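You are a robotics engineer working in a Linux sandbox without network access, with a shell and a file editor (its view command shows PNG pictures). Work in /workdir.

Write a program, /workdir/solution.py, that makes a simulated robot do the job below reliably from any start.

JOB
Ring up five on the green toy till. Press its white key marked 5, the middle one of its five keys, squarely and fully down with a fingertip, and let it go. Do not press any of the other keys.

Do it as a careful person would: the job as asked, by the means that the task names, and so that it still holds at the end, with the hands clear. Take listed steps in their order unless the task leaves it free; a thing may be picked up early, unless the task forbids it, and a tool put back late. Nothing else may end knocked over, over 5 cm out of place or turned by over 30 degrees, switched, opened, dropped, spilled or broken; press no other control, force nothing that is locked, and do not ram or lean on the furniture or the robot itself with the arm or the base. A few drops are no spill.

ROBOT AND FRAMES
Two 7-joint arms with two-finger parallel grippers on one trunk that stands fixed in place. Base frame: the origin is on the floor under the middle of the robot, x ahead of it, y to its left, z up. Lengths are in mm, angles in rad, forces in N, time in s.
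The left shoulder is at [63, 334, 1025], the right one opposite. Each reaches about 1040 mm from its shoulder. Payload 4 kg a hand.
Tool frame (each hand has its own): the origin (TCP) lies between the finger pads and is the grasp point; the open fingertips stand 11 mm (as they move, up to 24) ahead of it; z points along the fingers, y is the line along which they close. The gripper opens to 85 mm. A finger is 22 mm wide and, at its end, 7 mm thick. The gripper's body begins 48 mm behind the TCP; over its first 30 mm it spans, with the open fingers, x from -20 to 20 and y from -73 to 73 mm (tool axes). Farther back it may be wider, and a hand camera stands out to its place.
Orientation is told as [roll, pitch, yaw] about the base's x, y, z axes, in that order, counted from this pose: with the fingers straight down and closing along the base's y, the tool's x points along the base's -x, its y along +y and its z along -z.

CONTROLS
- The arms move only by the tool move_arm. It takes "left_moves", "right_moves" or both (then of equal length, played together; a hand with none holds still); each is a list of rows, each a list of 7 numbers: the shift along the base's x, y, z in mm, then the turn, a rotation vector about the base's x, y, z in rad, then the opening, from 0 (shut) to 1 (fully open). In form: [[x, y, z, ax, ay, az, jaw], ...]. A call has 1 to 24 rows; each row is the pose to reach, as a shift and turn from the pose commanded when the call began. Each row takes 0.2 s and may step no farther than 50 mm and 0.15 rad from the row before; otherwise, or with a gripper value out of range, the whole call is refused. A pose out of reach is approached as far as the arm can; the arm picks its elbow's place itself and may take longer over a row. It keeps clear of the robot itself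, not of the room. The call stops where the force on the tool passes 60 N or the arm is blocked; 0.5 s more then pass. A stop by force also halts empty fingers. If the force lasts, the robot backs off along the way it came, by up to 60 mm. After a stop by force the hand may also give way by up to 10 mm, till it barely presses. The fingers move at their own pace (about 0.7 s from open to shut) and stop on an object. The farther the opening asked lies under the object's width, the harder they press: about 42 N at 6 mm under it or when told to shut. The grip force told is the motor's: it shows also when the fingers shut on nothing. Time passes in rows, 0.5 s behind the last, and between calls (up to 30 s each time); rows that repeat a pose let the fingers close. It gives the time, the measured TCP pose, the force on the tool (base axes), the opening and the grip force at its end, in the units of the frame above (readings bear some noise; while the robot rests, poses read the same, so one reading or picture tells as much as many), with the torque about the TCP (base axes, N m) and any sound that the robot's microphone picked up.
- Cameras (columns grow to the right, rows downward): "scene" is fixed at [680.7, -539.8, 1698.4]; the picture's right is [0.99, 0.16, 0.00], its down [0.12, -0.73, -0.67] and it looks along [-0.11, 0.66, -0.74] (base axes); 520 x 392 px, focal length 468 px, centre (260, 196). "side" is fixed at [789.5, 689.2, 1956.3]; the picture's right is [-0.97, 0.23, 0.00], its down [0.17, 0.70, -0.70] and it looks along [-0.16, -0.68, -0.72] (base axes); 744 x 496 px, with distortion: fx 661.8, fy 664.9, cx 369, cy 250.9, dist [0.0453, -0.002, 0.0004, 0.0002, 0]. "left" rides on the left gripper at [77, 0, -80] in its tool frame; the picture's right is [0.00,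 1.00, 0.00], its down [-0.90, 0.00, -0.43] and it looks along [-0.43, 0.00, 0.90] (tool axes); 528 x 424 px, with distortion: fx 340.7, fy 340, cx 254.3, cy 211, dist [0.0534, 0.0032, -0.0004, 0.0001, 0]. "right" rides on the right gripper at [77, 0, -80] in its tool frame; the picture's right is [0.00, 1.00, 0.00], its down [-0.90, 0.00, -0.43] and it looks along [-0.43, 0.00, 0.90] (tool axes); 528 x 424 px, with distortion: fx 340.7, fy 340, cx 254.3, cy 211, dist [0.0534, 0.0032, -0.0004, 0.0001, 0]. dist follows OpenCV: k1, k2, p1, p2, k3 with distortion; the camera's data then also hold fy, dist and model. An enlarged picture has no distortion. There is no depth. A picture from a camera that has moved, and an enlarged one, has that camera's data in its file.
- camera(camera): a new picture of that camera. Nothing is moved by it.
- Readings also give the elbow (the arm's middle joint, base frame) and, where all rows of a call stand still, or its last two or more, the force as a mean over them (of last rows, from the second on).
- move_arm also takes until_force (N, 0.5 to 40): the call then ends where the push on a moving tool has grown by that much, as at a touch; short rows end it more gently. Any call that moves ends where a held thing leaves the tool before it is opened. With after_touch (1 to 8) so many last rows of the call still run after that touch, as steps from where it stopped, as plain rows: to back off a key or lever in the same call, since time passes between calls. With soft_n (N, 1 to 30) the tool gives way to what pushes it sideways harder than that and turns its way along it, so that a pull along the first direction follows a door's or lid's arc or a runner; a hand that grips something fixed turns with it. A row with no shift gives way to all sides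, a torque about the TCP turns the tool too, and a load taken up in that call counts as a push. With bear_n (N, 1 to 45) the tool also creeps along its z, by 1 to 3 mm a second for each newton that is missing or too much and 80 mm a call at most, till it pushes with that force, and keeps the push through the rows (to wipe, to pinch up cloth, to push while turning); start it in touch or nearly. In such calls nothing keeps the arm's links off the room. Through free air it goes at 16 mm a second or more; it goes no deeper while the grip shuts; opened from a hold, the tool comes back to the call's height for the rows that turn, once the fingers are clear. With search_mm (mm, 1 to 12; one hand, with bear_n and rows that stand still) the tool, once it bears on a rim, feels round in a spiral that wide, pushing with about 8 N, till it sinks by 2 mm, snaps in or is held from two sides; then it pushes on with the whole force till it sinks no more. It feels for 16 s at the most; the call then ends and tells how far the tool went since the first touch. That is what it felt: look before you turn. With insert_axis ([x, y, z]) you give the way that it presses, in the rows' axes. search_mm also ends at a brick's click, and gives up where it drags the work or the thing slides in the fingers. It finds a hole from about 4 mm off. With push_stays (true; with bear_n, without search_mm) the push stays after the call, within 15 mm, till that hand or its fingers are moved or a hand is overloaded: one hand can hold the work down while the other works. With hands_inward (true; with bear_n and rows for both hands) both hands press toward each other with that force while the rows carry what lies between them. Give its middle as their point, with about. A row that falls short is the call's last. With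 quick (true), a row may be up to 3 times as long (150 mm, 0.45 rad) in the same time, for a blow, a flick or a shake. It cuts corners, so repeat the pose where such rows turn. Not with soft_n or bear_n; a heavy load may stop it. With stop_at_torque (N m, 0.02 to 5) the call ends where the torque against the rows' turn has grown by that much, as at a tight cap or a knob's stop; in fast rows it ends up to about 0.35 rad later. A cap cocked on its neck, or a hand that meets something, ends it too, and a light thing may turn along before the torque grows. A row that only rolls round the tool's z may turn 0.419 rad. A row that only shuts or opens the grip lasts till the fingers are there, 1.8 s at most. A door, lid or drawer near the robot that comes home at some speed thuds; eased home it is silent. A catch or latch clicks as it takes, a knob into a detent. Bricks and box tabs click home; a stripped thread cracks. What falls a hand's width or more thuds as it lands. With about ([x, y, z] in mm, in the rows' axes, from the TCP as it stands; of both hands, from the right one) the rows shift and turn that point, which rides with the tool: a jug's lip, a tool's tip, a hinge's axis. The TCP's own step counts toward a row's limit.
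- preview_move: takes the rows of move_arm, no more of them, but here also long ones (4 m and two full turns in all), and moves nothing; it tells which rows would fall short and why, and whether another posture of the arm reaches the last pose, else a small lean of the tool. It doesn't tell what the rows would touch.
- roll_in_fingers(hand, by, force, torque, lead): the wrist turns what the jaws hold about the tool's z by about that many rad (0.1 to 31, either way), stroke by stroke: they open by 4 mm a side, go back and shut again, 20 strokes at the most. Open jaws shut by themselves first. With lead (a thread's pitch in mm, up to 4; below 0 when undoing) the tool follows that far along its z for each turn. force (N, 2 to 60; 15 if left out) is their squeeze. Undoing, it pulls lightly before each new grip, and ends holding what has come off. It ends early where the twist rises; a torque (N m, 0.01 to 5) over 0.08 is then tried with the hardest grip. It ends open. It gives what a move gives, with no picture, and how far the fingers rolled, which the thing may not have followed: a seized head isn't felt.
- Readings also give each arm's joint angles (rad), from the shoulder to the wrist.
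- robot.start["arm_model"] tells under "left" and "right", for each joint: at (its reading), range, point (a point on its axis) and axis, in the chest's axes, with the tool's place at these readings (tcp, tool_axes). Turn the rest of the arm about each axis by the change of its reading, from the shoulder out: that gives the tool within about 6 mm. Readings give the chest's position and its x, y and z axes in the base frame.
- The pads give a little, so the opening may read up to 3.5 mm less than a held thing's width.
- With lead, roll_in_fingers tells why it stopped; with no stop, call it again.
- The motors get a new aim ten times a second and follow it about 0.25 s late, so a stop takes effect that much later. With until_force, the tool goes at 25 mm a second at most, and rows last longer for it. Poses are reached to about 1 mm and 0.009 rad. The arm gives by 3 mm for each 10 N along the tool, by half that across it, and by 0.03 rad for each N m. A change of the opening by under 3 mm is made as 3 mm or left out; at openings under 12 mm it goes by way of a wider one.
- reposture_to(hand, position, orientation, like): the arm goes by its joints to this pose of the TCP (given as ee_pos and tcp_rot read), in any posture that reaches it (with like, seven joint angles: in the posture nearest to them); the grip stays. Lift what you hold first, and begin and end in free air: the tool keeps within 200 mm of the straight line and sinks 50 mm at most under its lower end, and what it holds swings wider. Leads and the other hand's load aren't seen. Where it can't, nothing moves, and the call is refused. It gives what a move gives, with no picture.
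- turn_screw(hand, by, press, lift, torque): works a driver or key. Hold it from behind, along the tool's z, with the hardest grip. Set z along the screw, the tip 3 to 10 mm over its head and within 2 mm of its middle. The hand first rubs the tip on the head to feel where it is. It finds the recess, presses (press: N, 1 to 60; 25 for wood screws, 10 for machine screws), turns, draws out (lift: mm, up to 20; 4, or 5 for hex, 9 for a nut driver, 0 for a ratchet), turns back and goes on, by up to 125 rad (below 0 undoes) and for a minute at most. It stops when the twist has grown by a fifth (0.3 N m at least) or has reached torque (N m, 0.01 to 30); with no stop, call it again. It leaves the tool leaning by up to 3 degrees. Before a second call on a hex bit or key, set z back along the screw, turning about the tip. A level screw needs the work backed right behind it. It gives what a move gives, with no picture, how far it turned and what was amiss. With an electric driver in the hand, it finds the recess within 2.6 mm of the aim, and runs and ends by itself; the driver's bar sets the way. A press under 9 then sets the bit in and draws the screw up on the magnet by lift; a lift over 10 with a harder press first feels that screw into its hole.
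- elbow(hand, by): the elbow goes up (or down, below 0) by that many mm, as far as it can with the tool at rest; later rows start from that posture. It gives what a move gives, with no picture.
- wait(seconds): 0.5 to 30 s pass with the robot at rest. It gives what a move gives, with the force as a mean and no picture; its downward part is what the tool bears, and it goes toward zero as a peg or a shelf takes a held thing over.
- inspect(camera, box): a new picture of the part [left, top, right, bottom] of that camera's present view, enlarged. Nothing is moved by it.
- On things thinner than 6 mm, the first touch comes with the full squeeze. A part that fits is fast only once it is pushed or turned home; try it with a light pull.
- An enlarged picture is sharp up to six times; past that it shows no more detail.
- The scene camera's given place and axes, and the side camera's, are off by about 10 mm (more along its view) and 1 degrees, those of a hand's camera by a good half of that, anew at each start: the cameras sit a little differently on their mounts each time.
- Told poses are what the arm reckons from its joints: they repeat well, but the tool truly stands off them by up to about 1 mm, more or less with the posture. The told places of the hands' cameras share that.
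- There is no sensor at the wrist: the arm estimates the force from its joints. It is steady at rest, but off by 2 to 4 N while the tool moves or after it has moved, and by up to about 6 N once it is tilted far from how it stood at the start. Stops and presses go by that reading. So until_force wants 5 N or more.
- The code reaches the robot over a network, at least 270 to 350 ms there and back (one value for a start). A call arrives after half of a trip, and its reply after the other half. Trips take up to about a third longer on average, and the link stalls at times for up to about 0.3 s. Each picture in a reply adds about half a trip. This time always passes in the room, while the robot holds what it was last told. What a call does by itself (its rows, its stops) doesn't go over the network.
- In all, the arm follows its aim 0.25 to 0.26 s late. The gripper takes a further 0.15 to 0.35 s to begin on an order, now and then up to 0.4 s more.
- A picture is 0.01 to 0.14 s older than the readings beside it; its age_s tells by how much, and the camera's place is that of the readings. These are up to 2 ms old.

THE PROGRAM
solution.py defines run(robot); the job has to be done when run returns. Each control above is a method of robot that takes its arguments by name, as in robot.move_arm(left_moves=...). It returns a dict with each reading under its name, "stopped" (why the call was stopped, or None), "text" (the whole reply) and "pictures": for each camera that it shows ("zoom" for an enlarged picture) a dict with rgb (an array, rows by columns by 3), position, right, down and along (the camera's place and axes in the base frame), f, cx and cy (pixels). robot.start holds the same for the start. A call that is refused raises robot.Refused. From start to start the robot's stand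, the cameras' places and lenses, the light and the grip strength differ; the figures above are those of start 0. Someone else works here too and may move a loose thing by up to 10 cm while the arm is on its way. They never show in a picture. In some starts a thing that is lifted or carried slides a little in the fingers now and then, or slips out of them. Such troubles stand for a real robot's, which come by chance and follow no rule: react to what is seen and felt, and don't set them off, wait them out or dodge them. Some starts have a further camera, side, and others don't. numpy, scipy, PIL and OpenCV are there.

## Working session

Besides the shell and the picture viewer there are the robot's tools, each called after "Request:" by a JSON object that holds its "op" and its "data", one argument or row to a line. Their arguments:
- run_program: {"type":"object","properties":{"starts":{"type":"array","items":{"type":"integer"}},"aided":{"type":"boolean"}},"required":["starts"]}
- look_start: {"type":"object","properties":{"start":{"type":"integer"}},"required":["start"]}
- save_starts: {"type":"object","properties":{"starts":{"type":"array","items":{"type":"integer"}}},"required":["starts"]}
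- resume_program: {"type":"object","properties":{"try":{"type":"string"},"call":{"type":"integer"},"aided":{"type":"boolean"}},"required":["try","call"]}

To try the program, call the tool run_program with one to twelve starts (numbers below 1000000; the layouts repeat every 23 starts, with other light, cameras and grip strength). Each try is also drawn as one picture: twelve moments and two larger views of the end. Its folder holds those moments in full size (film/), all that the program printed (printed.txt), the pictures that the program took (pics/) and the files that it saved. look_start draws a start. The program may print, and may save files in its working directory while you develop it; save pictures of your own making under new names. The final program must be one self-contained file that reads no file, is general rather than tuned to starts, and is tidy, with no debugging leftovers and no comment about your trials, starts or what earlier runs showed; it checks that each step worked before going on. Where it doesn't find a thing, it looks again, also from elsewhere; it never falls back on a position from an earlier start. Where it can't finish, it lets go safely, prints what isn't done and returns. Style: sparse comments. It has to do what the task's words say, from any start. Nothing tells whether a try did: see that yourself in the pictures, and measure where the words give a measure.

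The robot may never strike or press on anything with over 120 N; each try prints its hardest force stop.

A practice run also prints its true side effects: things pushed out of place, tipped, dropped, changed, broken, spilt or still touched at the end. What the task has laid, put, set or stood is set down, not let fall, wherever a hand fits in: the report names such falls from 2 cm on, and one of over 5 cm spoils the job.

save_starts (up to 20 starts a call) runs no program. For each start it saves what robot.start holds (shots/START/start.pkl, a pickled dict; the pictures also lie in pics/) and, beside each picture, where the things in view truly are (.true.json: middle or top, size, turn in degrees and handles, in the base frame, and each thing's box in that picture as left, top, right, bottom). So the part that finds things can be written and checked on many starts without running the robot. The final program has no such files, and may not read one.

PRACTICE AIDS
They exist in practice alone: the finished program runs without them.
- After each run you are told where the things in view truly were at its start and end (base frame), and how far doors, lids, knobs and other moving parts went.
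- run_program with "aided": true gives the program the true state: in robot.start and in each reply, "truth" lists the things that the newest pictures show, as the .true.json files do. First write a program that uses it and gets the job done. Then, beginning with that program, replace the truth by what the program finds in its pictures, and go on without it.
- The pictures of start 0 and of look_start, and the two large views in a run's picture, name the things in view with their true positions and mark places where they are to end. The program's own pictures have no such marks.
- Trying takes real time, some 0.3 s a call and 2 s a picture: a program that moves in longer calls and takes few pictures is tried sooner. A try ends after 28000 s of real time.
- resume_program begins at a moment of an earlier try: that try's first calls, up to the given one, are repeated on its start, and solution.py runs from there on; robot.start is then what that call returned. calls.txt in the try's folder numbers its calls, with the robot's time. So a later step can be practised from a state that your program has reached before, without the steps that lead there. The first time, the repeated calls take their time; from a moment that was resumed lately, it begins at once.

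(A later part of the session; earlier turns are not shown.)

Request:
{"op": "run_program", "data": {
  "starts": [0,1,2],
  "aided": true
}}

```text
start 0: the program ran to its end; ended at 68 s after 41 calls; force stops 0; side effects: none; picture: runs/004_start0/film.png
truly, at the start (base frame, mm): toy till five key middle [880.0, -50.0, 993.0], slid to -0.0 (shut 0.0, open 2.0)
truly, at the end (base frame, mm): toy till five key middle [880.0, -50.0, 993.0], slid to -0.0 (shut 0.0, open 2.0); toy till ten key middle [880.0, -85.0, 993.0], slid to -0.0 (shut 0.0, open 2.0); toy till sale key middle [880.0, -120.0, 993.0], slid to -0.0 (shut 0.0, open 2.0); toy till two key middle [880.0, -15.0, 993.0], slid to -0.0 (shut 0.0, open 2.0); toy till one key middle [880.0, 20.0, 993.0], slid to -0.0 (shut 0.0, open 2.0); toy till middle [920.0, -50.0, 982.0], turned -90.0 degrees; toy till drawer middle [909.0, -50.0, 937.0], slid to 0.0 (shut 0.0, open 100.0); washing machine program dial middle [764.0, 34.0, 785.0], turned to 0.0 degrees (shut 0.0, open 315.0); washing machine soap drawer middle [835.0, 216.0, 771.0], slid to 0.0 (shut 0.0, open 180.0)
truly, parts that move: toy till five key slides from 0 (shut) to 2 (open) mm: -0 at the start, -0 to 2 on the way, -0 at the end; toy till sale key slides from 0 (shut) to 2 (open) mm: -0 at the start, -0 to -0 on the way, -0 at the end; toy till ten key slides from 0 (shut) to 2 (open) mm: -0 at the start, -0 to -0 on the way, -0 at the end; toy till two key slides from 0 (shut) to 2 (open) mm: -0 at the start, -0 to -0 on the way, -0 at the end; toy till one key slides from 0 (shut) to 2 (open) mm: -0 at the start, -0 to -0 on the way, -0 at the end; toy till drawer slides from 0 (shut) to 100 (open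) mm: 0 at the start, 0 to 0 on the way, 0 at the end; washing machine program dial turns from 0 (shut) to 315 (open) degrees: 0 at the start, 0 to 0 on the way, 0 at the end; washing machine power button slides from 0 (shut) to 2 (open) mm: -0 at the start, -0 to -0 on the way, -0 at the end
, 0.51, 0.59]
ERR [-0.1  0.2 -0.4] None [0.473, 0.684, 0.335, 1.103, -0.407, 0.623, 1.669]
ERR [-0.2 -0.  -0.1] None [0.592, 0.82, 0.646, 0.97, -0.712, 0.766, 0.387]
ERR [-0.4 -0.2 -0.1] None [0.611, 0.77, 0.637, 1.072, -0.695, 0.766, 0.407]
ERR [ 0.8 -0.  -0.4] None [0.482, 0.998, 0.658, 0.55, -0.677, 1.002, 0.209]
ERR [-0.6  0.7  0.9] None [0.501, 0.993, 0.641, 0.635, -0.682, 0.929, 0.246]
0 [-0.4  0.2  3.2] [2.4, 1.7, -0.2] [-0.41, 0.26, 0.24] [('five key', -0.0)] []
1 [-0.4  0.2  2.2] [2.1, 1.5, -0.2] [-0.46, 0.3, 0.21] [('five key', -0.0)] []
2 [-0.6  0.3  1.1] [2.5, 1.8, -0.1] [-0.42, 0.35, 0.28] [('five key', -0.0)] []
3 [-0.5  0.2  1.3] [2.5, 1.8, 0.0] [-0.44, 0.35, 0.27] [('five key', -0.0)] []
4 [-0.3  0.2  0.2] [2.7, 2.4, 0.0] [-0.57, 0.32, 0.21] [('five key', -0.0)] []
5 [-0.3  0.1  0. ] [3.0, 2.3, 1.1] [-0.53, 0.31, 0.19] [('five key', 0.0)] []
6 [-0.3  0.1 -0.2] [3.4, 2.2, 1.4] [-0.53, 0.31, 0.19] [('five key', 0.2)] []
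7 [-0.6 -0.  -0.9] [3.3, 2.3, 2.2] [-0.53, 0.32, 0.16] [('five key', 0.8)] []
8 [-0.6 -0.  -1.2] [3.4, 2.4, 2.5] [-0.53, 0.32, 0.16] [('five key', 1.1)] []
9 [-0.6  0.1 -1.7] [2.6, 2.4, 3.0] [-0.54, 0.17, 0.13] [('five key', 1.5)] ['heard: click']
10 [-0.6  0.1 -1.9] [2.6, 2.4, 3.2] [-0.55, 0.17, 0.13] [('five key', 1.7)] []
11 [-0.6  0.1 -2.2] [2.1, 2.2, 3.9] [-0.52, 0.16, 0.1] [('five key', 2.0)] []
12 [-0.6  0.1 -2.2] [1.9, 2.2, 4.1] [-0.52, 0.17, 0.12] [('five key', 2.0)] []
13 [-0.7  0.1 -2.2] [1.6, 2.2, 4.8] [-0.52, 0.17, 0.1] [('five key', 2.0)] []
14 [-0.7  0.1 -2.2] [1.7, 2.1, 4.9] [-0.52, 0.18, 0.1] [('five key', 2.0)] []
15 [-0.8  0.2 -2.1] [1.4, 2.0, 5.6] [-0.52, 0.17, 0.11] [('five key', 2.0)] []
clock: 64.5
left_ee_pos: [362.2, 104.2, 1155.5]
left_tcp_rot: [0.0, 0.0, -0.002]
left_wrist_force: [0.6, 0.8, -0.2]
left_moment: [-0.1, 0.18, 0.19]
left_opening: 85.2
left_grasp_force: 0.2
left_joint angles: [0.578, 0.154, -0.075, 1.339, 0.012, 1.649, 2.492]
left_elbow: [117.1, 299.0, 1441.1]
right_ee_pos: [872.9, -51.8, 1038.2]
right_tcp_rot: [0.002, 0.696, -2.808]
right_wrist_force: [3.1, 1.7, -0.3]
right_moment: [-0.38, 0.21, 0.29]
right_opening: 0.0
right_grasp_force: 30.7
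right_joint angles: [0.497, 0.998, 0.681, 0.583, -0.705, 0.981, 0.229]
right_elbow: [376.0, -166.0, 1250.1]
right joints allow a turn about the tool's z of: [3.316, -2.967]
chest position: [-0.1, -0.1, 1024.8]
chest axes: [[1.0, 0.0, 0.0], [0.0, 1.0, 0.0], [0.0, 0.0, 1.0]]
ERR [ 0.5 -0.3 -0.7] None [0.625, 0.707, 0.614, 1.159, -0.719, 0.649, 0.461]

start 1: the program ran to its end; ended at 69 s after 41 calls; force stops 0; side effects: none; picture: runs/004_start1/film.png
truly, at the start (base frame, mm): toy till five key middle [880.0, 50.0, 993.0], slid to -0.0 (shut 0.0, open 2.0)
truly, at the end (base frame, mm): toy till five key middle [880.0, 50.0, 993.0], slid to -0.0 (shut 0.0, open 2.0); toy till two key middle [880.0, 85.0, 993.0], slid to -0.0 (shut 0.0, open 2.0); toy till one key middle [880.0, 120.0, 993.0], slid to -0.0 (shut 0.0, open 2.0); toy till ten key middle [880.0, 15.0, 993.0], slid to -0.0 (shut 0.0, open 2.0); toy till sale key middle [880.0, -20.0, 993.0], slid to -0.0 (shut 0.0, open 2.0); toy till middle [920.0, 50.0, 982.0], turned -90.0 degrees; toy till drawer middle [909.0, 50.0, 937.0], slid to 0.0 (shut 0.0, open 100.0); washing machine program dial middle [764.0, 134.0, 785.0], turned to 0.0 degrees (shut 0.0, open 315.0); washing machine power button middle [771.0, -71.0, 767.0], slid to -0.0 (shut 0.0, open 2.0); washing machine start button middle [771.0, -121.0, 767.0], slid to -0.0 (shut 0.0, open 2.0); washing machine soap drawer middle [835.0, 316.0, 771.0], slid to 0.0 (shut 0.0, open 180.0)
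truly, parts that move: toy till five key slides from 0 (shut) to 2 (open) mm: -0 at the start, -0 to 2 on the way, -0 at the end; toy till one key slides from 0 (shut) to 2 (open) mm: -0 at the start, -0 to -0 on the way, -0 at the end; toy till two key slides from 0 (shut) to 2 (open) mm: -0 at the start, -0 to -0 on the way, -0 at the end; toy till ten key slides from 0 (shut) to 2 (open) mm: -0 at the start, -0 to -0 on the way, -0 at the end; toy till sale key slides from 0 (shut) to 2 (open) mm: -0 at the start, -0 to -0 on the way, -0 at the end; toy till drawer slides from 0 (shut) to 100 (open) mm: 0 at the start, 0 to 0 on the way, 0 at the end; washing machine program dial turns from 0 (shut) to 315 (open) degrees: 0 at the start, 0 to 0 on the way, 0 at the end; washing machine power button slides from 0 (shut) to 2 (open) mm: -0 at the start, -0 to -0 on the way, -0 at the end
R [-0.2 -0.1 -0.9] None [0.25, 0.686, -0.182, 1.094, 0.213, 0.593, -1.534]
ERR [0.6 0.2 1.3] None [0.136, 0.827, -0.478, 0.923, 0.532, 0.737, -0.272]
ERR [-1.2  0.1 -0.6] None [0.098, 0.771, -0.503, 1.063, 0.553, 0.7, -0.312]
ERR [ 0.4 -0.1  0.2] None [0.213, 1.016, -0.515, 0.508, 0.524, 0.983, -0.14]
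ERR [-0.4  0.1 -0.9] None [0.197, 1.009, -0.501, 0.599, 0.527, 0.902, -0.182]
0 [-0.5  0.   2.1] [-1.0, 0.5, -0.4] [0.03, -0.06, -0.06] [('five key', -0.0)] []
1 [-0.2 -0.1  1.6] [-1.3, 0.6, 0.1] [0.04, -0.07, -0.03] [('five key', -0.0)] []
2 [-0.2  0.   0.3] [-0.8, 0.4, 0.0] [0.02, -0.02, 0.02] [('five key', -0.0)] []
3 [-0.2 -0.1  0.4] [-0.8, 0.5, 0.1] [0.03, -0.03, 0.0] [('five key', -0.0)] []
4 [-0.2 -0.2 -0.2] [-0.7, 0.1, 1.0] [0.04, 0.0, 0.03] [('five key', 0.0)] []
5 [-0.2 -0.1 -0.7] [-0.7, 0.2, 1.6] [0.04, -0.03, -0.01] [('five key', 0.5)] []
6 [-0.2 -0.1 -1.1] [-0.3, 0.4, 1.9] [0.02, -0.01, -0.01] [('five key', 1.0)] ['heard: click']
7 [-0.4 -0.1 -2.1] [0.0, 0.4, 2.1] [0.03, 0.0, -0.03] [('five key', 1.7)] []
8 [-0.4 -0.1 -2.4] [0.2, 0.4, 2.7] [0.04, 0.0, 0.0] [('five key', 2.0)] []
9 [-0.5 -0.1 -2.4] [-0.3, 0.4, 3.6] [0.06, -0.01, -0.01] [('five key', 2.0)] []
10 [-0.5 -0.1 -2.4] [-0.2, 0.5, 3.5] [0.05, -0.02, -0.02] [('five key', 2.0)] []
11 [-0.5 -0.1 -2.5] [-0.7, 0.6, 4.2] [0.03, -0.01, -0.01] [('five key', 2.0)] []
12 [-0.5 -0.1 -2.5] [-0.9, 0.8, 5.1] [0.03, -0.01, -0.03] [('five key', 2.0)] []
13 [-0.5 -0.1 -2.6] [-1.0, 0.5, 5.7] [0.06, 0.01, 0.0] [('five key', 2.0)] []
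14 [-0.5 -0.1 -2.6] [-1.1, 0.7, 5.8] [0.03, 0.01, -0.01] [('five key', 2.0)] []
15 [-0.5 -0.1 -2.6] [-3.5, 1.6, 7.0] [0.06, 0.05, -0.01] [('five key', 2.0)] []
clock: 66.2
left_ee_pos: [874.0, 52.3, 1036.6]
left_tcp_rot: [0.01, 0.694, 2.819]
left_wrist_force: [-0.9, 0.3, -0.2]
left_moment: [0.22, -0.07, 0.1]
left_opening: 0.0
left_grasp_force: 20.0
left_joint angles: [0.208, 1.012, -0.503, 0.545, 0.517, 0.949, -0.161]
left_elbow: [408.9, 263.0, 1250.0]
right_ee_pos: [351.1, -137.2, 1156.5]
right_tcp_rot: [0.0, -0.002, -0.003]
right_wrist_force: [-1.0, 0.0, 0.7]
right_moment: [-0.05, -0.07, 0.06]
right_opening: 85.2
right_grasp_force: 0.1
right_joint angles: [0.208, 0.105, -0.429, 1.405, 0.044, 1.641, 2.508]
right_elbow: [100.9, -327.0, 1443.9]
left joints allow a turn about the tool's z of: [3.316, -3.142]
chest position: [0.0, 0.1, 1024.9]
chest axes: [[1.0, 0.0, 0.0], [0.0, 1.0, 0.0], [0.0, 0.0, 1.0]]
ERR [-0.4  0.1  0.2] None [0.089, 0.712, -0.49, 1.134, 0.585, 0.607, -0.36]

start 2: the program ran to its end; ended at 68 s after 41 calls; force stops 0; side effects: none; picture: runs/004_start2/film.png
truly, at the start (base frame, mm): toy till five key middle [880.0, 0.0, 993.0], slid to -0.0 (shut 0.0, open 2.0)
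truly, at the end (base frame, mm): toy till five key middle [880.0, 0.0, 993.0], slid to -0.0 (shut 0.0, open 2.0); toy till ten key middle [880.0, -35.0, 993.0], slid to -0.0 (shut 0.0, open 2.0); toy till sale key middle [880.0, -70.0, 993.0], slid to -0.0 (shut 0.0, open 2.0); toy till two key middle [880.0, 35.0, 993.0], slid to -0.0 (shut 0.0, open 2.0); toy till one key middle [880.0, 70.0, 993.0], slid to -0.0 (shut 0.0, open 2.0); toy till middle [920.0, 0.0, 982.0], turned -90.0 degrees; toy till drawer middle [909.0, 0.0, 937.0], slid to 0.0 (shut 0.0, open 100.0); washing machine program dial middle [764.0, 84.0, 785.0], turned to 0.0 degrees (shut 0.0, open 315.0); washing machine soap drawer middle [835.0, 266.0, 771.0], slid to 0.0 (shut 0.0, open 180.0)
truly, parts that move: toy till five key slides from 0 (shut) to 2 (open) mm: -0 at the start, -0 to 2 on the way, -0 at the end; toy till sale key slides from 0 (shut) to 2 (open) mm: -0 at the start, -0 to -0 on the way, -0 at the end; toy till ten key slides from 0 (shut) to 2 (open) mm: -0 at the start, -0 to -0 on the way, -0 at the end; toy till two key slides from 0 (shut) to 2 (open) mm: -0 at the start, -0 to -0 on the way, -0 at the end; toy till one key slides from 0 (shut) to 2 (open) mm: -0 at the start, -0 to -0 on the way, -0 at the end; toy till drawer slides from 0 (shut) to 100 (open) mm: 0 at the start, 0 to 0 on the way, 0 at the end; washing machine program dial turns from 0 (shut) to 315 (open) degrees: 0 at the start, 0 to 0 on the way, 0 at the end; washing machine power button slides from 0 (shut) to 2 (open) mm: -0 at the start, -0 to -0 on the way, -0 at the end
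 [ 0.3 -0.  -0.1] None [0.497, 0.726, 0.3, 1.025, -0.375, 0.644, 1.642]
ERR [ 0.1  0.2 -0.1] None [0.606, 0.869, 0.613, 0.853, -0.66, 0.813, 0.316]
ERR [-0.7  0.2  0.6] None [0.625, 0.806, 0.593, 0.983, -0.649, 0.789, 0.36]
ERR [-0.3  0.7  0.5] None [0.471, 1.077, 0.618, 0.34, -0.637, 1.089, 0.131]
ERR [ 1.  -0.8 -1.5] None [0.496, 1.068, 0.607, 0.449, -0.635, 1.004, 0.164]
0 [ 0.8 -0.6  2. ] [0.3, -1.9, -2.1] [0.4, -0.35, 0.24] [('five key', -0.0)] []
1 [ 0.9 -0.6  0.6] [0.5, -1.8, -1.8] [0.42, -0.3, 0.26] [('five key', -0.0)] []
2 [ 1.  -0.9  0. ] [0.6, -2.0, -1.3] [0.41, -0.25, 0.28] [('five key', -0.0)] []
3 [ 1.  -0.9  0. ] [0.6, -2.2, -1.3] [0.44, -0.27, 0.28] [('five key', -0.0)] []
4 [ 1.  -0.9 -0.3] [0.9, -1.9, -0.4] [0.42, -0.27, 0.28] [('five key', 0.3)] []
5 [ 1.  -0.6 -1. ] [1.1, -1.8, 0.3] [0.42, -0.31, 0.29] [('five key', 0.8)] []
6 [ 0.9 -0.8 -1.4] [1.2, -1.4, 1.6] [0.31, -0.22, 0.27] [('five key', 1.4)] ['heard: click']
7 [ 0.9 -0.8 -1.6] [1.1, -1.6, 1.6] [0.33, -0.26, 0.28] [('five key', 1.6)] []
8 [ 0.9 -0.8 -1.6] [1.0, -1.7, 1.6] [0.33, -0.27, 0.29] [('five key', 1.6)] []
9 [ 0.8 -0.7 -2.1] [0.8, -1.7, 2.0] [0.33, -0.3, 0.27] [('five key', 1.9)] []
10 [ 0.8 -0.7 -2.2] [0.8, -1.6, 2.6] [0.31, -0.27, 0.26] [('five key', 2.0)] []
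11 [ 0.8 -0.7 -2.2] [0.5, -1.8, 3.0] [0.31, -0.29, 0.28] [('five key', 2.0)] []
12 [ 0.8 -0.7 -2.2] [0.2, -2.0, 3.5] [0.32, -0.3, 0.28] [('five key', 2.0)] []
13 [ 0.8 -0.7 -2.2] [0.3, -1.9, 3.8] [0.3, -0.27, 0.28] [('five key', 2.0)] []
14 [ 0.7 -0.7 -2.3] [-0.2, -2.2, 4.3] [0.33, -0.31, 0.29] [('five key', 2.0)] []
15 [ 0.7 -0.7 -2.3] [-0.2, -2.2, 5.1] [0.33, -0.3, 0.28] [('five key', 2.0)] []
clock: 65.1
left_ee_pos: [356.8, 117.1, 1155.8]
left_tcp_rot: [0.003, 0.0, -0.005]
left_wrist_force: [-0.3, 0.5, -1.9]
left_moment: [-0.1, -0.01, 0.3]
left_opening: 85.3
left_grasp_force: 0.0
left_joint angles: [0.614, 0.126, -0.007, 1.374, 0.003, 1.646, 2.525]
left_elbow: [106.0, 303.9, 1442.0]
right_ee_pos: [874.4, -3.2, 1036.9]
right_tcp_rot: [-0.002, 0.696, -2.759]
right_wrist_force: [-0.9, -3.1, -0.9]
right_moment: [0.61, -0.33, 0.33]
right_opening: 0.0
right_grasp_force: 27.2
right_joint angles: [0.48, 1.073, 0.606, 0.38, -0.623, 1.056, 0.136]
right_elbow: [391.9, -164.1, 1222.9]
right joints allow a turn about the tool's z of: [3.142, -2.967]
chest position: [0.0, 0.1, 1024.8]
chest axes: [[1.0, 0.0, 0.0], [0.0, 1.0, 0.0], [0.0, 0.0, 1.0]]
ERR [-0.8 -0.7  0.2] None [0.654, 0.742, 0.597, 1.084, -0.693, 0.672, 0.421]
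```

View /workdir/runs/004_start1/film.png

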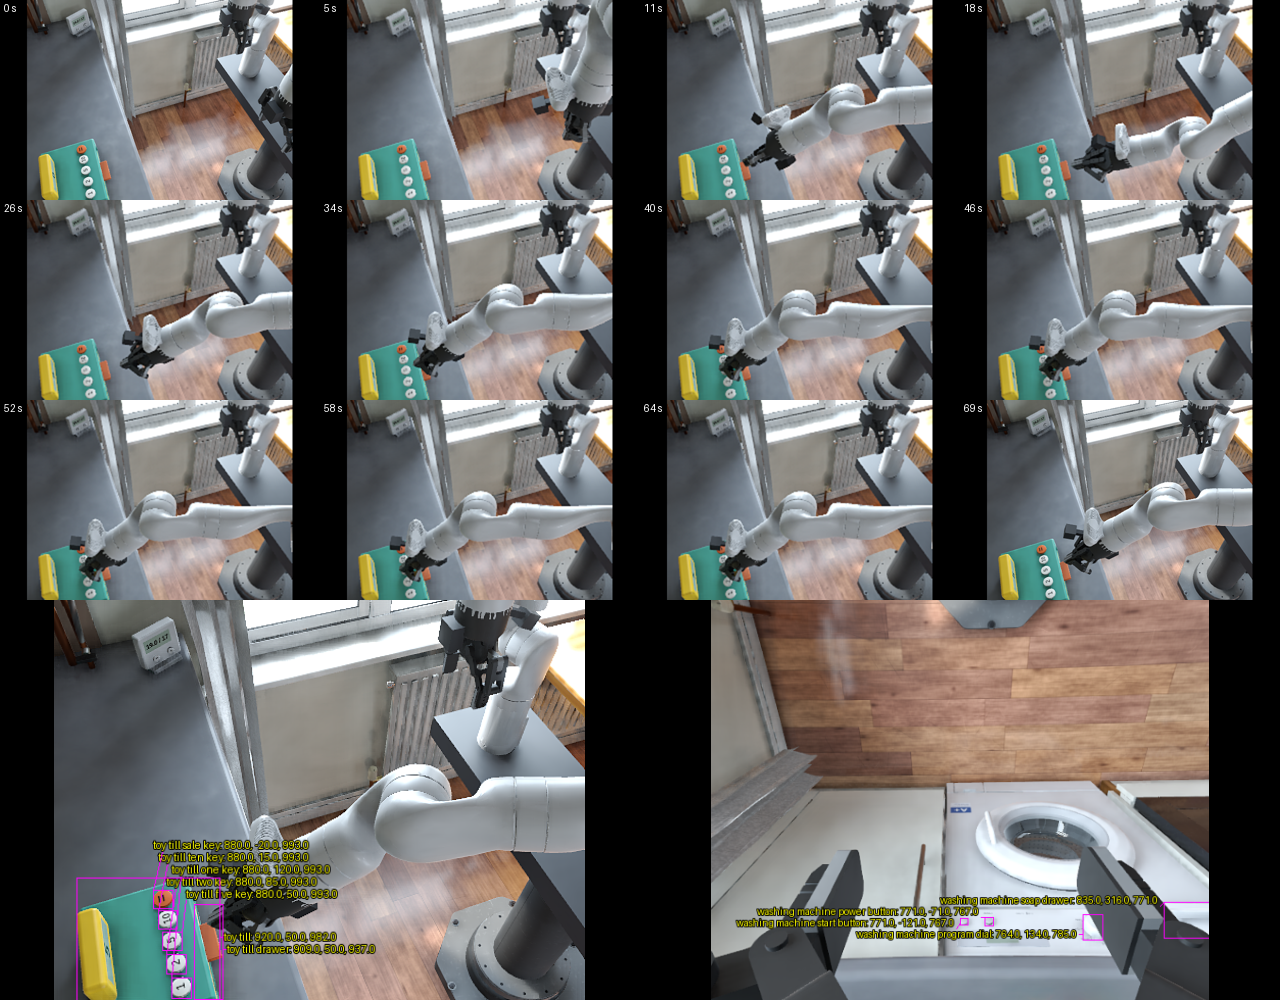

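```bash
cd /workdir; ls runs/004_start1; python3 - <<'E'
import cv2,numpy as np,pickle
h,key,log=pickle.load(open('runs/004_start2/views.pkl','rb'))
ims=[c['pictures'][h]['rgb'][...,::-1] for c in log]
cv2.imwrite('m0.png',np.vstack([np.hstack(ims[i*3:i*3+3]) for i in range(3)]))
print(log[0].keys())
E
head -14 runs/004_start2/printed.txt
```

```text
calls.txt
film
film.png
pics
printed.txt
solution.py
views.pkl
dict_keys(['stopped', 'text', 'taken', 'truth', 'pictures'])
ERR [0.6 0.4 0. ] None [0.529, 0.426, 0.363, 0.831, -0.155, 1.908, 0.14]
ERR [-1.5 -0.3  0.1] None [0.531, 0.604, 0.309, 1.059, -0.305, 0.724, 0.188]
ERR [ 0.9  0.3 -0.3] None [0.593, 0.73, 0.443, 1.061, -0.51, 0.637, -0.48]
ERR [ 0.1 -0.4 -0.1] None [0.4, 0.712, 0.068, 1.042, -0.094, 0.607, 0.857]
ERR [ 0.3 -0.8  0.6] None [0.182, 0.681, -0.316, 1.585, -0.463, -0.278, 0.609]
ERR [-0.9  0.7 -0.7] None [0.778, 0.82, 0.904, 1.051, -0.97, 0.792, -0.878]
ERR [0.5 0.  0.4] None [0.689, 0.665, 0.572, 1.309, -0.75, 0.538, 0.539]
ERR [ 0.3 -0.  -0.1] None [0.497, 0.726, 0.3, 1.025, -0.375, 0.644, 1.642]
ERR [ 0.1  0.2 -0.1] None [0.606, 0.869, 0.613, 0.853, -0.66, 0.813, 0.316]
ERR [-0.7  0.2  0.6] None [0.625, 0.806, 0.593, 0.983, -0.649, 0.789, 0.36]
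ERR [-0.3  0.7  0.5] None [0.471, 1.077, 0.618, 0.34, -0.637, 1.089, 0.131]
ERR [ 1.  -0.8 -1.5] None [0.496, 1.068, 0.607, 0.449, -0.635, 1.004, 0.164]
0 [ 0.8 -0.6  2. ] [0.3, -1.9, -2.1] [0.4, -0.35, 0.24] [('five key', -0.0)] []
1 [ 0.9 -0.6  0.6] [0.5, -1.8, -1.8] [0.42, -0.3, 0.26] [('five key', -0.0)] []
```

View /workdir/m0.png

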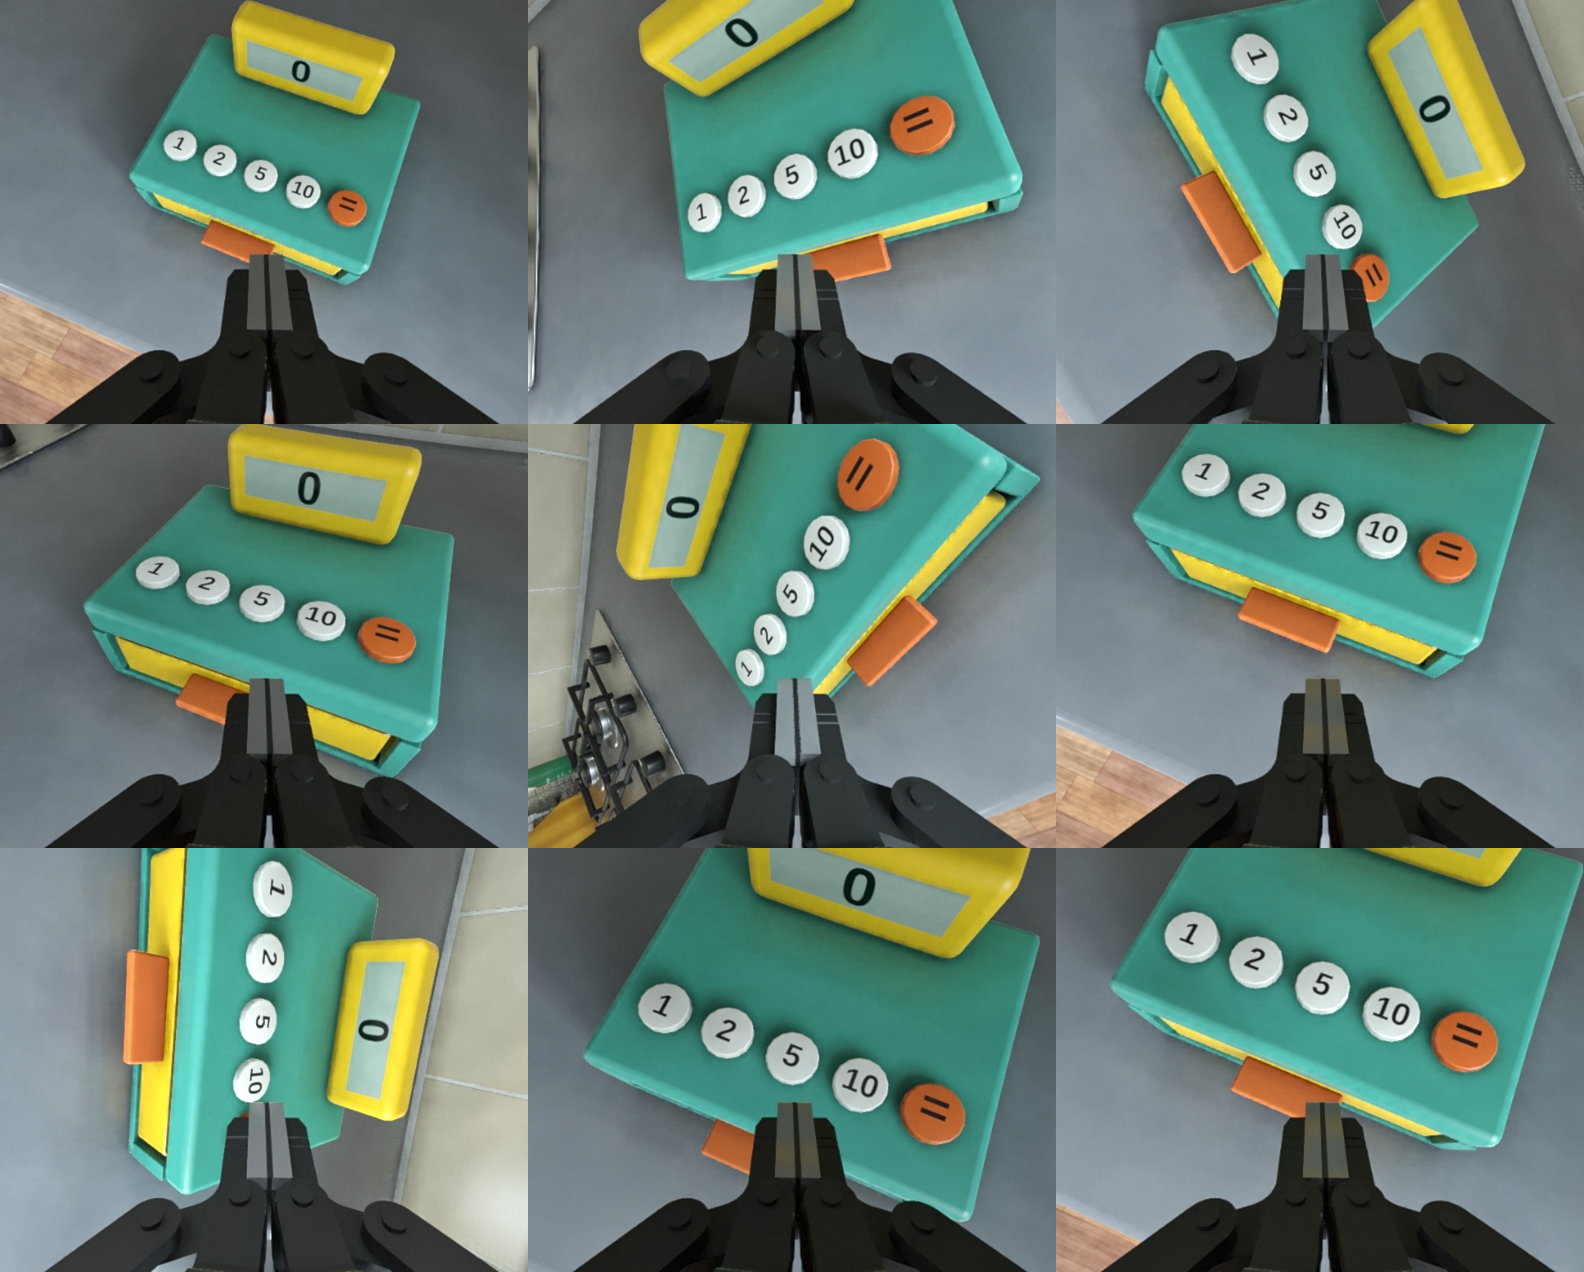

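```bash
cd /workdir; python3 - <<'E'
import cv2,numpy as np,glob
rows=[]
for s,h in ((0,'right'),(1,'left'),(2,'right')):
    f=sorted(glob.glob(f'runs/004_start{s}/pics/*_{h}.png'))[-2:]
    rows.append(np.vstack([cv2.imread(x) for x in f]))
cv2.imwrite('m0.png',np.hstack(rows))
E
```

```text
(no output)
```

View /workdir/m0.png

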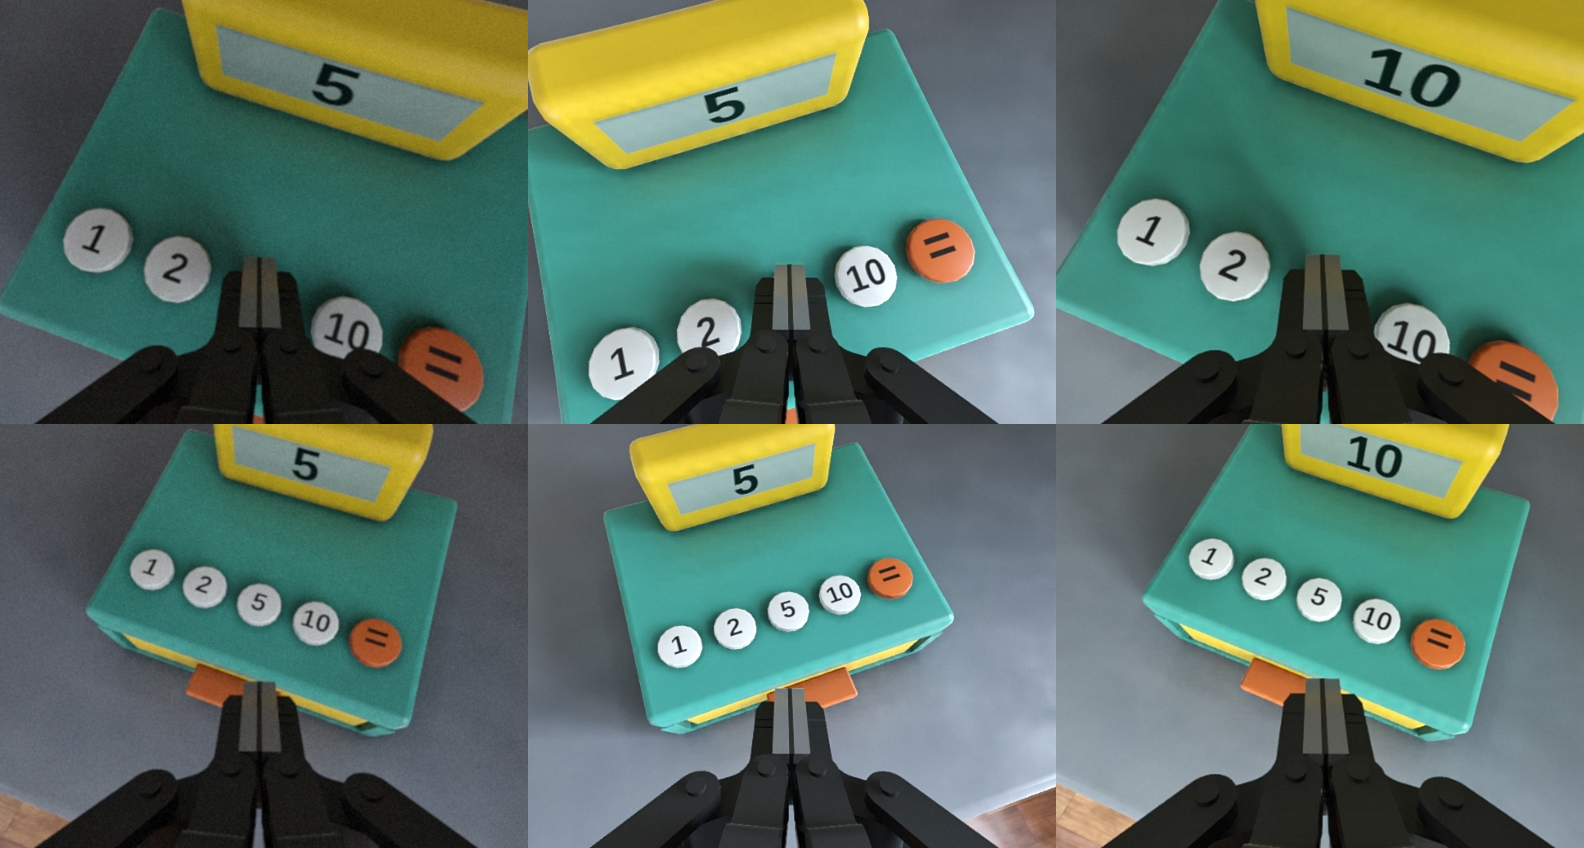

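```bash
cd /workdir; cat > vis.py <<'E'
import cv2
import numpy as np
from scipy.optimize import least_squares
from scipy.spatial.transform import Rotation

KEY_PITCH = 35.0
KEY_WIDTH = 27.0


def camera_axes(pic):
    return np.column_stack([pic["right"], pic["down"], pic["along"]])


def lens_rays(pic, pixels):
    """Undistorted rays in the camera's own axes, with unit depth."""
    matrix = np.array([[pic["f"], 0, pic["cx"]], [0, pic.get("fy", pic["f"]), pic["cy"]], [0, 0, 1.0]])
    dist = np.array(pic.get("dist", np.zeros(5)), float)
    flat = cv2.undistortPoints(np.array(pixels, float).reshape(-1, 1, 2), matrix, dist).reshape(-1, 2)
    return np.column_stack([flat, np.ones(len(flat))])


def smoothed(pic):
    return cv2.GaussianBlur(pic["rgb"].astype(np.float32), (0, 0), 0.8) + 1.0


def till_outlines(rgb):
    """Convex outlines of the green patches, the largest first."""
    r, g, b = cv2.split(rgb)
    green = ((g > 1.4 * r) & (b > 1.15 * r) & (g > 0.85 * b) & (g > 25)).astype(np.uint8)
    green = cv2.morphologyEx(green, cv2.MORPH_OPEN, np.ones((3, 3), np.uint8))
    contours, _ = cv2.findContours(green, cv2.RETR_EXTERNAL, cv2.CHAIN_APPROX_SIMPLE)
    contours = sorted((c for c in contours if cv2.contourArea(c) > 400), key=cv2.contourArea, reverse=True)
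    return [cv2.convexHull(c) for c in contours[:3]]


def find_keys(pic):
    """Whole round white or orange patches on green, as seen on a level plane 1 mm under the camera."""
    rgb = smoothed(pic)
    r, g, b = cv2.split(rgb)
    keys = []
    for outline in till_outlines(rgb):
        inside = cv2.fillConvexPoly(np.zeros(r.shape, np.uint8), outline, 1) > 0
        body = np.median(rgb[inside & (g > 1.4 * r)], axis=0)
        white = (r > 0.72 * g) & (r < 1.3 * g) & (b > 0.7 * g) & (r > 0.8 * body[1])
        orange = (r > 1.3 * g) & (r > 0.55 * body[1]) & (r > 1.6 * b)
        for is_orange, mask in ((False, white), (True, orange)):
            mask = cv2.morphologyEx((mask & inside).astype(np.uint8), cv2.MORPH_OPEN, np.ones((2, 2), np.uint8), anchor=(0, 0)) if 0 else (mask & inside).astype(np.uint8)
            for contour in cv2.findContours(mask, cv2.RETR_EXTERNAL, cv2.CHAIN_APPROX_NONE)[0]:
                if cv2.contourArea(contour) < 25:
                    continue
                rays = lens_rays(pic, cv2.convexHull(contour)) @ camera_axes(pic).T
                if rays[:, 2].max() > -0.1:
                    continue
                rim = (rays[:, :2] / -rays[:, 2:]).astype(np.float32)
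                m = cv2.moments(rim * 1000)
                if m["m00"] <= 0:
                    continue
                centre = np.array([m["m10"], m["m01"]]) / m["m00"] / 1000
                width = 2 * np.sqrt(m["m00"] / np.pi) / 1000
                radii = np.linalg.norm(rim - centre, axis=1)
                solid = cv2.contourArea(contour) / cv2.contourArea(cv2.convexHull(contour))
                if radii.max() > 0.66 * width or solid < 0.7:
                    continue
                ray = np.linalg.solve(camera_axes(pic), [*centre, -1.0])
                keys.append({"at": centre, "width": width, "orange": is_orange, "ray": ray / ray[2], "c": contour, "q": (radii.max()/width, solid)})
    return keys


def find_row(pic):
    """The longest evenly spaced row of keys, starting with the orange one if that shows."""
    keys = find_keys(pic)
    best = []
    for first in keys:
        for second in keys:
            step = second["at"] - first["at"]
            pitch = np.linalg.norm(step)
            if second["orange"] or pitch == 0 or not 0.6 < first["width"] / pitch < 1.0:
                continue
            row = [first, second]
            while len(row) < 5:
                aim = row[-1]["at"] + (row[-1]["at"] - first["at"]) / (len(row) - 1)
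                near = [k for k in keys if not k["orange"] and np.linalg.norm(k["at"] - aim) < 0.2 * pitch
                        and 0.6 < k["width"] / pitch < 1.0]
                if not near:
                    break
                row.append(near[0])
            if len(row) > len(best):
                best = row
    return best if len(best) >= 3 else []


def rough_place(pic):
    row = find_row(pic)
    if not row:
        return None
    at = np.array([k["at"] for k in row])
    drop = KEY_PITCH * (len(row) - 1) / np.linalg.norm(at[-1] - at[0])
    middle = at[2] if row[0]["orange"] else at.mean(axis=0)
    return pic["position"] + drop * np.array([*middle, -1.0])
E
cat > t1.py <<'E'
import pickle,json,numpy as np,cv2
from vis import *
np.set_printoptions(precision=1,suppress=True)
tiles=[]
for i in range(40):
    s=pickle.load(open(f'shots/{i}/start.pkl','rb'))
    t=json.load(open(f'shots/{i}/pics/000_scene.true.json'))['things'][0]['centre']
    out=[]
    for c in ('scene','side','left','right'):
        if c not in s['pictures']: continue
        p=s['pictures'][c]; row=find_row(p); e=rough_place(p)
        if c in('left','right') and e is None: continue
        out.append(f"{c} {len(row)}{'o' if row and row[0]['orange'] else ' '} {None if e is None else e-t}")
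    print(i,*out,sep=' | ')
E
python3 t1.py
```

```text
0 | scene 5o [ -5.1   9.  -11.6] | side 5o [-3.7  3.4 -3.1]
1 | scene 5o [ 1.5 23.   0.9] | side 5o [-0.5 -3.1 -5.4]
2 | scene 5o [ 0.  -7.8 13.9] | side 5o [ 4.  -6.1 13.2]
3 | scene 4  [-1.9 31.3 15.1] | side 5o [-0.7 -7.2 -1.9]
4 | scene 5o [ -2.2  -8.6 -34.5] | side 5o [10.2 10.4 -2.4]
5 | scene 4  [15.1 19.6 -1.3] | side 5o [24.   9.8  4.7]
6 | scene 5o [ 3.5 -1.7 -3.5] | side 5o [-12.6   6.5   0.7]
7 | scene 5o [  0.4 -12.3 -23.7] | side 5o [ 8.4 -0.6  1.6]
8 | scene 5o [ 0.7  1.9 -5.4] | side 5o [ -8.3 -16.1  -9.3]
9 | scene 5o [-3.4 -7.4  3.6] | side 5o [  4.6   7.1 -14.4]
10 | scene 5o [ 17.7 -16.1 -16.3] | side 5o [ 0.8  0.7 13.1]
11 | scene 5o [ 5.8 -4.3  8.6] | side 5o [-0.9 -5.4  1.5]
12 | scene 4  [ -8.5   6.  -36.9] | side 5o [ -3.2  -5.5 -10.7]
13 | scene 5o [20.  -2.7 -1.7] | side 5o [ -5.2 -13.9  10.9]
14 | scene 5o [ 0.2 -0.3 -4.7] | side 4  [10.2 16.4 -1.1]
15 | scene 5o [-23.   -4.1   7.7] | side 5o [ 4.3  8.3 10.8]
16 | scene 5o [ 7.8 -5.5 -8.4] | side 5o [ 5.3 -3.  -0.2]
17 | scene 0  None | side 5o [10.7  2.6  0.2]
18 | scene 5o [-22.3   1.6 -10.6] | side 5o [  7.8  -6.9 -12.3]
19 | scene 5o [-6.9 -2.3 -9.2] | side 5o [-2.4 -2.  -1.8]
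20 | scene 5o [ 3.2 -0.3 -1.8] | side 5o [ 1.4  3.2 -5.8]
21 | scene 3o [ 0.6 -7.1 -3.7] | side 5o [  4.3 -12.   -8.4]
22 | scene 5o [ 13.8 -18.1   2.1] | side 5o [-3.4  0.1  1.5]
23 | scene 5o [-5.8 -8.9 17.7] | side 5o [ 0.6 -4.9 -1.4]
24 | scene 5o [ 0.6 13.9 -2.1] | side 5o [-7.9  0.9 21.5]
25 | scene 5o [ -0.6 -14.4  -0.3] | side 5o [-10.4  -1.4  -1.9]
26 | scene 5o [  9.2 -10.4 -17.1] | side 5o [-1.4 -1.2 -1.3]
27 | scene 5o [-19.  -12.7   8.9] | side 5o [-6.3 11.   5. ]
28 | scene 5o [ 1.2 -3.6 10.7] | side 5o [  1.3 -14.7  -1.4]
29 | scene 5o [3.3 8.6 7.1] | side 5o [ 4.1 -1.4 -0.2]
30 | scene 5o [ 3.9 -3.5  3.1] | side 5o [-2.8 -2.  11.1]
31 | scene 5o [ 4.5 -5.6  7.6] | side 5o [ 0.   3.9 10.5]
32 | scene 5o [ 1.4 -2.3 33.2] | side 5o [-7.1  1.3  3.8]
33 | scene 5o [-1.2  1.7 -0.8] | side 5o [-1.1 -5.1  6. ]
34 | scene 4  [ 4.6 -4.3 -9.4] | side 5o [ -5.  -21.7 -16.5]
35 | scene 5o [-1.3 -2.4  6.2] | side 5o [ -3.  -10.4  14.4]
36 | scene 5o [ -4.4 -26.6 -13.7] | side 5o [4.8 2.1 2.2]
37 | scene 5o [ 15.6 -13.1   8.3] | side 5o [ 0.4  5.  10.2]
38 | scene 5o [3.8 2.1 7.6] | side 5o [10.7  0.7 -8.9]
39 | scene 5o [-17.9  14.   14.9] | side 5o [ 1.6  4.9 -2.9]
```

```bash
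cd /workdir; cat >> vis.py <<'E'


def fit_row(views, guess):
    """Fits the key row and the hand camera's mounting error to pictures from several sides."""
    def misses(x):
        along = x[4] * np.array([np.cos(x[3]), np.sin(x[3]), 0.0])
        slant = Rotation.from_rotvec(x[8:11]).as_matrix()
        out = []
        for pic, row in views:
            axes = camera_axes(pic)
            keys = x[:3] + np.outer(np.arange(len(row)) - 2, along)
            seen = ((keys - pic["position"]) @ axes - x[5:8]) @ slant
            rays = np.array([k["ray"] for k in row])
            out.append((seen - rays * seen[:, 2:])[:, :2].ravel())
        return np.concatenate(out)

    def cost(x):
        return np.concatenate([misses(x) / SIG, [(x[4] - KEY_PITCH) / SP], x[5:8] / 4.0, x[8:11] / 0.008])

    row = views[0][1]
    step = row[-1]["at"] - row[0]["at"]
    x = np.concatenate([guess, [np.arctan2(step[1], step[0]), KEY_PITCH], np.zeros(6)])
    x = least_squares(cost, x, x_scale=[1, 1, 1, 0.01, 1, 1, 1, 1, 0.01, 0.01, 0.01]).x
    return x, np.sqrt(np.mean(misses(x) ** 2))
SIG=0.5;SP=0.2
E
cat > t2.py <<'E'
import pickle,numpy as np,glob,vis
from vis import *
np.set_printoptions(precision=2,suppress=True,linewidth=200)
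for f in sorted(glob.glob('runs/004*/views.pkl')):
    h,key,log=pickle.load(open(f,'rb'))
    V=[(c['pictures'][h],find_row(c['pictures'][h])) for c in log]
    print(f,h,[(len(r),r[0]['orange'] if r else None) for p,r in V])
    print('  single',[rough_place(p)-key for p,r in V if r and r[0]['orange']])
    for sub in ([0,7],[0,1,2,7],[0,1,2,3,7],[0,1,2,3,4,5,7,8]):
        W=[V[i] for i in sub if len(V[i][1])>=4 and V[i][1][0]['orange']]
        x,e=fit_row(W,rough_place(W[0][0]))
        print('  ',sub,len(W),'err',x[:3]-key,'yaw',round(np.degrees(x[3]),2),'pitch',round(x[4],2),x[5:8],np.degrees(x[8:]),'rms',round(e,2))
E
python3 t2.py
```

```text
runs/004_start0/views.pkl right [(5, True), (5, True), (5, True), (5, True), (5, True), (5, True), (4, False), (5, True), (5, True)]
  single [array([ 2.31, -3.75, -4.65]), array([ 0.55, -1.57, -4.93]), array([ 3.81, -3.42, -2.51]), array([ 3.11, -2.85, -3.55]), array([-0.39, -0.17, -4.79]), array([ 2.59, -3.7 , -4.15]), array([ 1.92, -2.86, -4.05]), array([ 1.88, -3.28, -4.03])]
   [0, 7] 2 err [ 2.08 -1.37 -4.3 ] yaw 89.42 pitch 35.0 [-0.01 -0.09  0.42] [ 0.13 -0.43 -0.23] rms 0.13
   [0, 1, 2, 7] 4 err [ 2.87 -0.35 -3.09] yaw 89.58 pitch 35.0 [-1.   -1.41 -0.27] [ 0.16 -0.35 -0.41] rms 0.12
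   [0, 1, 2, 3, 7] 5 err [ 0.55 -1.17 -0.63] yaw 89.65 pitch 34.98 [-1.06  0.28 -3.31] [ 0.2  -0.33 -0.5 ] rms 0.12
   [0, 1, 2, 3, 4, 5, 7, 8] 8 err [ 0.45 -1.04 -0.8 ] yaw 89.81 pitch 34.9 [-1.41  0.46 -2.65] [ 0.22 -0.28 -0.65] rms 0.14
runs/004_start1/views.pkl left [(5, True), (5, True), (5, True), (5, True), (4, True), (5, True), (5, True), (5, True), (5, True)]
  single [array([ -0.19,  -3.91, -19.52]), array([  4.08,   4.32, -18.89]), array([  1.26, -11.62, -16.12]), array([  5.39,  -5.55, -17.8 ]), array([  9.09,   7.41, -15.16]), array([  0.02,  -3.82, -19.54]), array([  5.22, -15.22, -10.89]), array([ -0.8 ,  -3.32, -19.49]), array([ -1.3 ,  -3.03, -19.71])]
   [0, 7] 2 err [ -1.84  -2.56 -18.44] yaw 90.26 pitch 34.94 [ 0.04 -0.07 -0.86] [-0.3  -0.12 -0.15] rms 0.12
   [0, 1, 2, 7] 4 err [ 5.74 -2.67 -8.94] yaw 90.28 pitch 34.83 [-2.24 -8.65 -7.06] [-0.03 -0.12 -0.15] rms 0.15
   [0, 1, 2, 3, 7] 5 err [-0.36 -0.55 -2.34] yaw 90.3 pitch 34.8 [ -2.32  -4.13 -15.1 ] [ 0.1  -0.1  -0.15] rms 0.14
   [0, 1, 2, 3, 4, 5, 7, 8] 8 err [-0.55 -0.54 -2.16] yaw 90.3 pitch 34.92 [ -2.19  -4.27 -16.27] [ 0.04 -0.12 -0.15] rms 0.13
runs/004_start2/views.pkl right [(5, True), (5, True), (5, True), (5, True), (5, True), (5, True), (3, False), (5, True), (5, True)]
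  single [array([ 2.93, -5.38,  2.68]), array([ 0.13, -7.06,  0.06]), array([ 2.52, -0.51,  4.73]), array([ 0.32, -5.4 ,  2.58]), array([-2.15, -7.16, -1.55]), array([ 2.7 , -5.62,  3.37]), array([ 2.88, -4.71,  3.12]), array([ 3.14, -4.91,  3.27])]
   [0, 7] 2 err [ 3.06 -3.74  2.72] yaw 89.84 pitch 35.01 [-0.   -0.1   0.52] [ 0.12 -0.27 -0.18] rms 0.11
   [0, 1, 2, 7] 4 err [-1.19 -1.13  0.2 ] yaw 89.81 pitch 35.01 [-3.66  3.24  2.07] [ 0.05 -0.35 -0.05] rms 0.21
   [0, 1, 2, 3, 7] 5 err [ 1.79  0.07 -3.05] yaw 89.93 pitch 35.03 [-3.56  0.91  6.09] [-0.04 -0.35 -0.16] rms 0.24
   [0, 1, 2, 3, 4, 5, 7, 8] 8 err [ 2.1  -0.39 -3.12] yaw 90.38 pitch 35.01 [-3.52  0.79  6.29] [-0.07 -0.2  -0.62] rms 0.26
```

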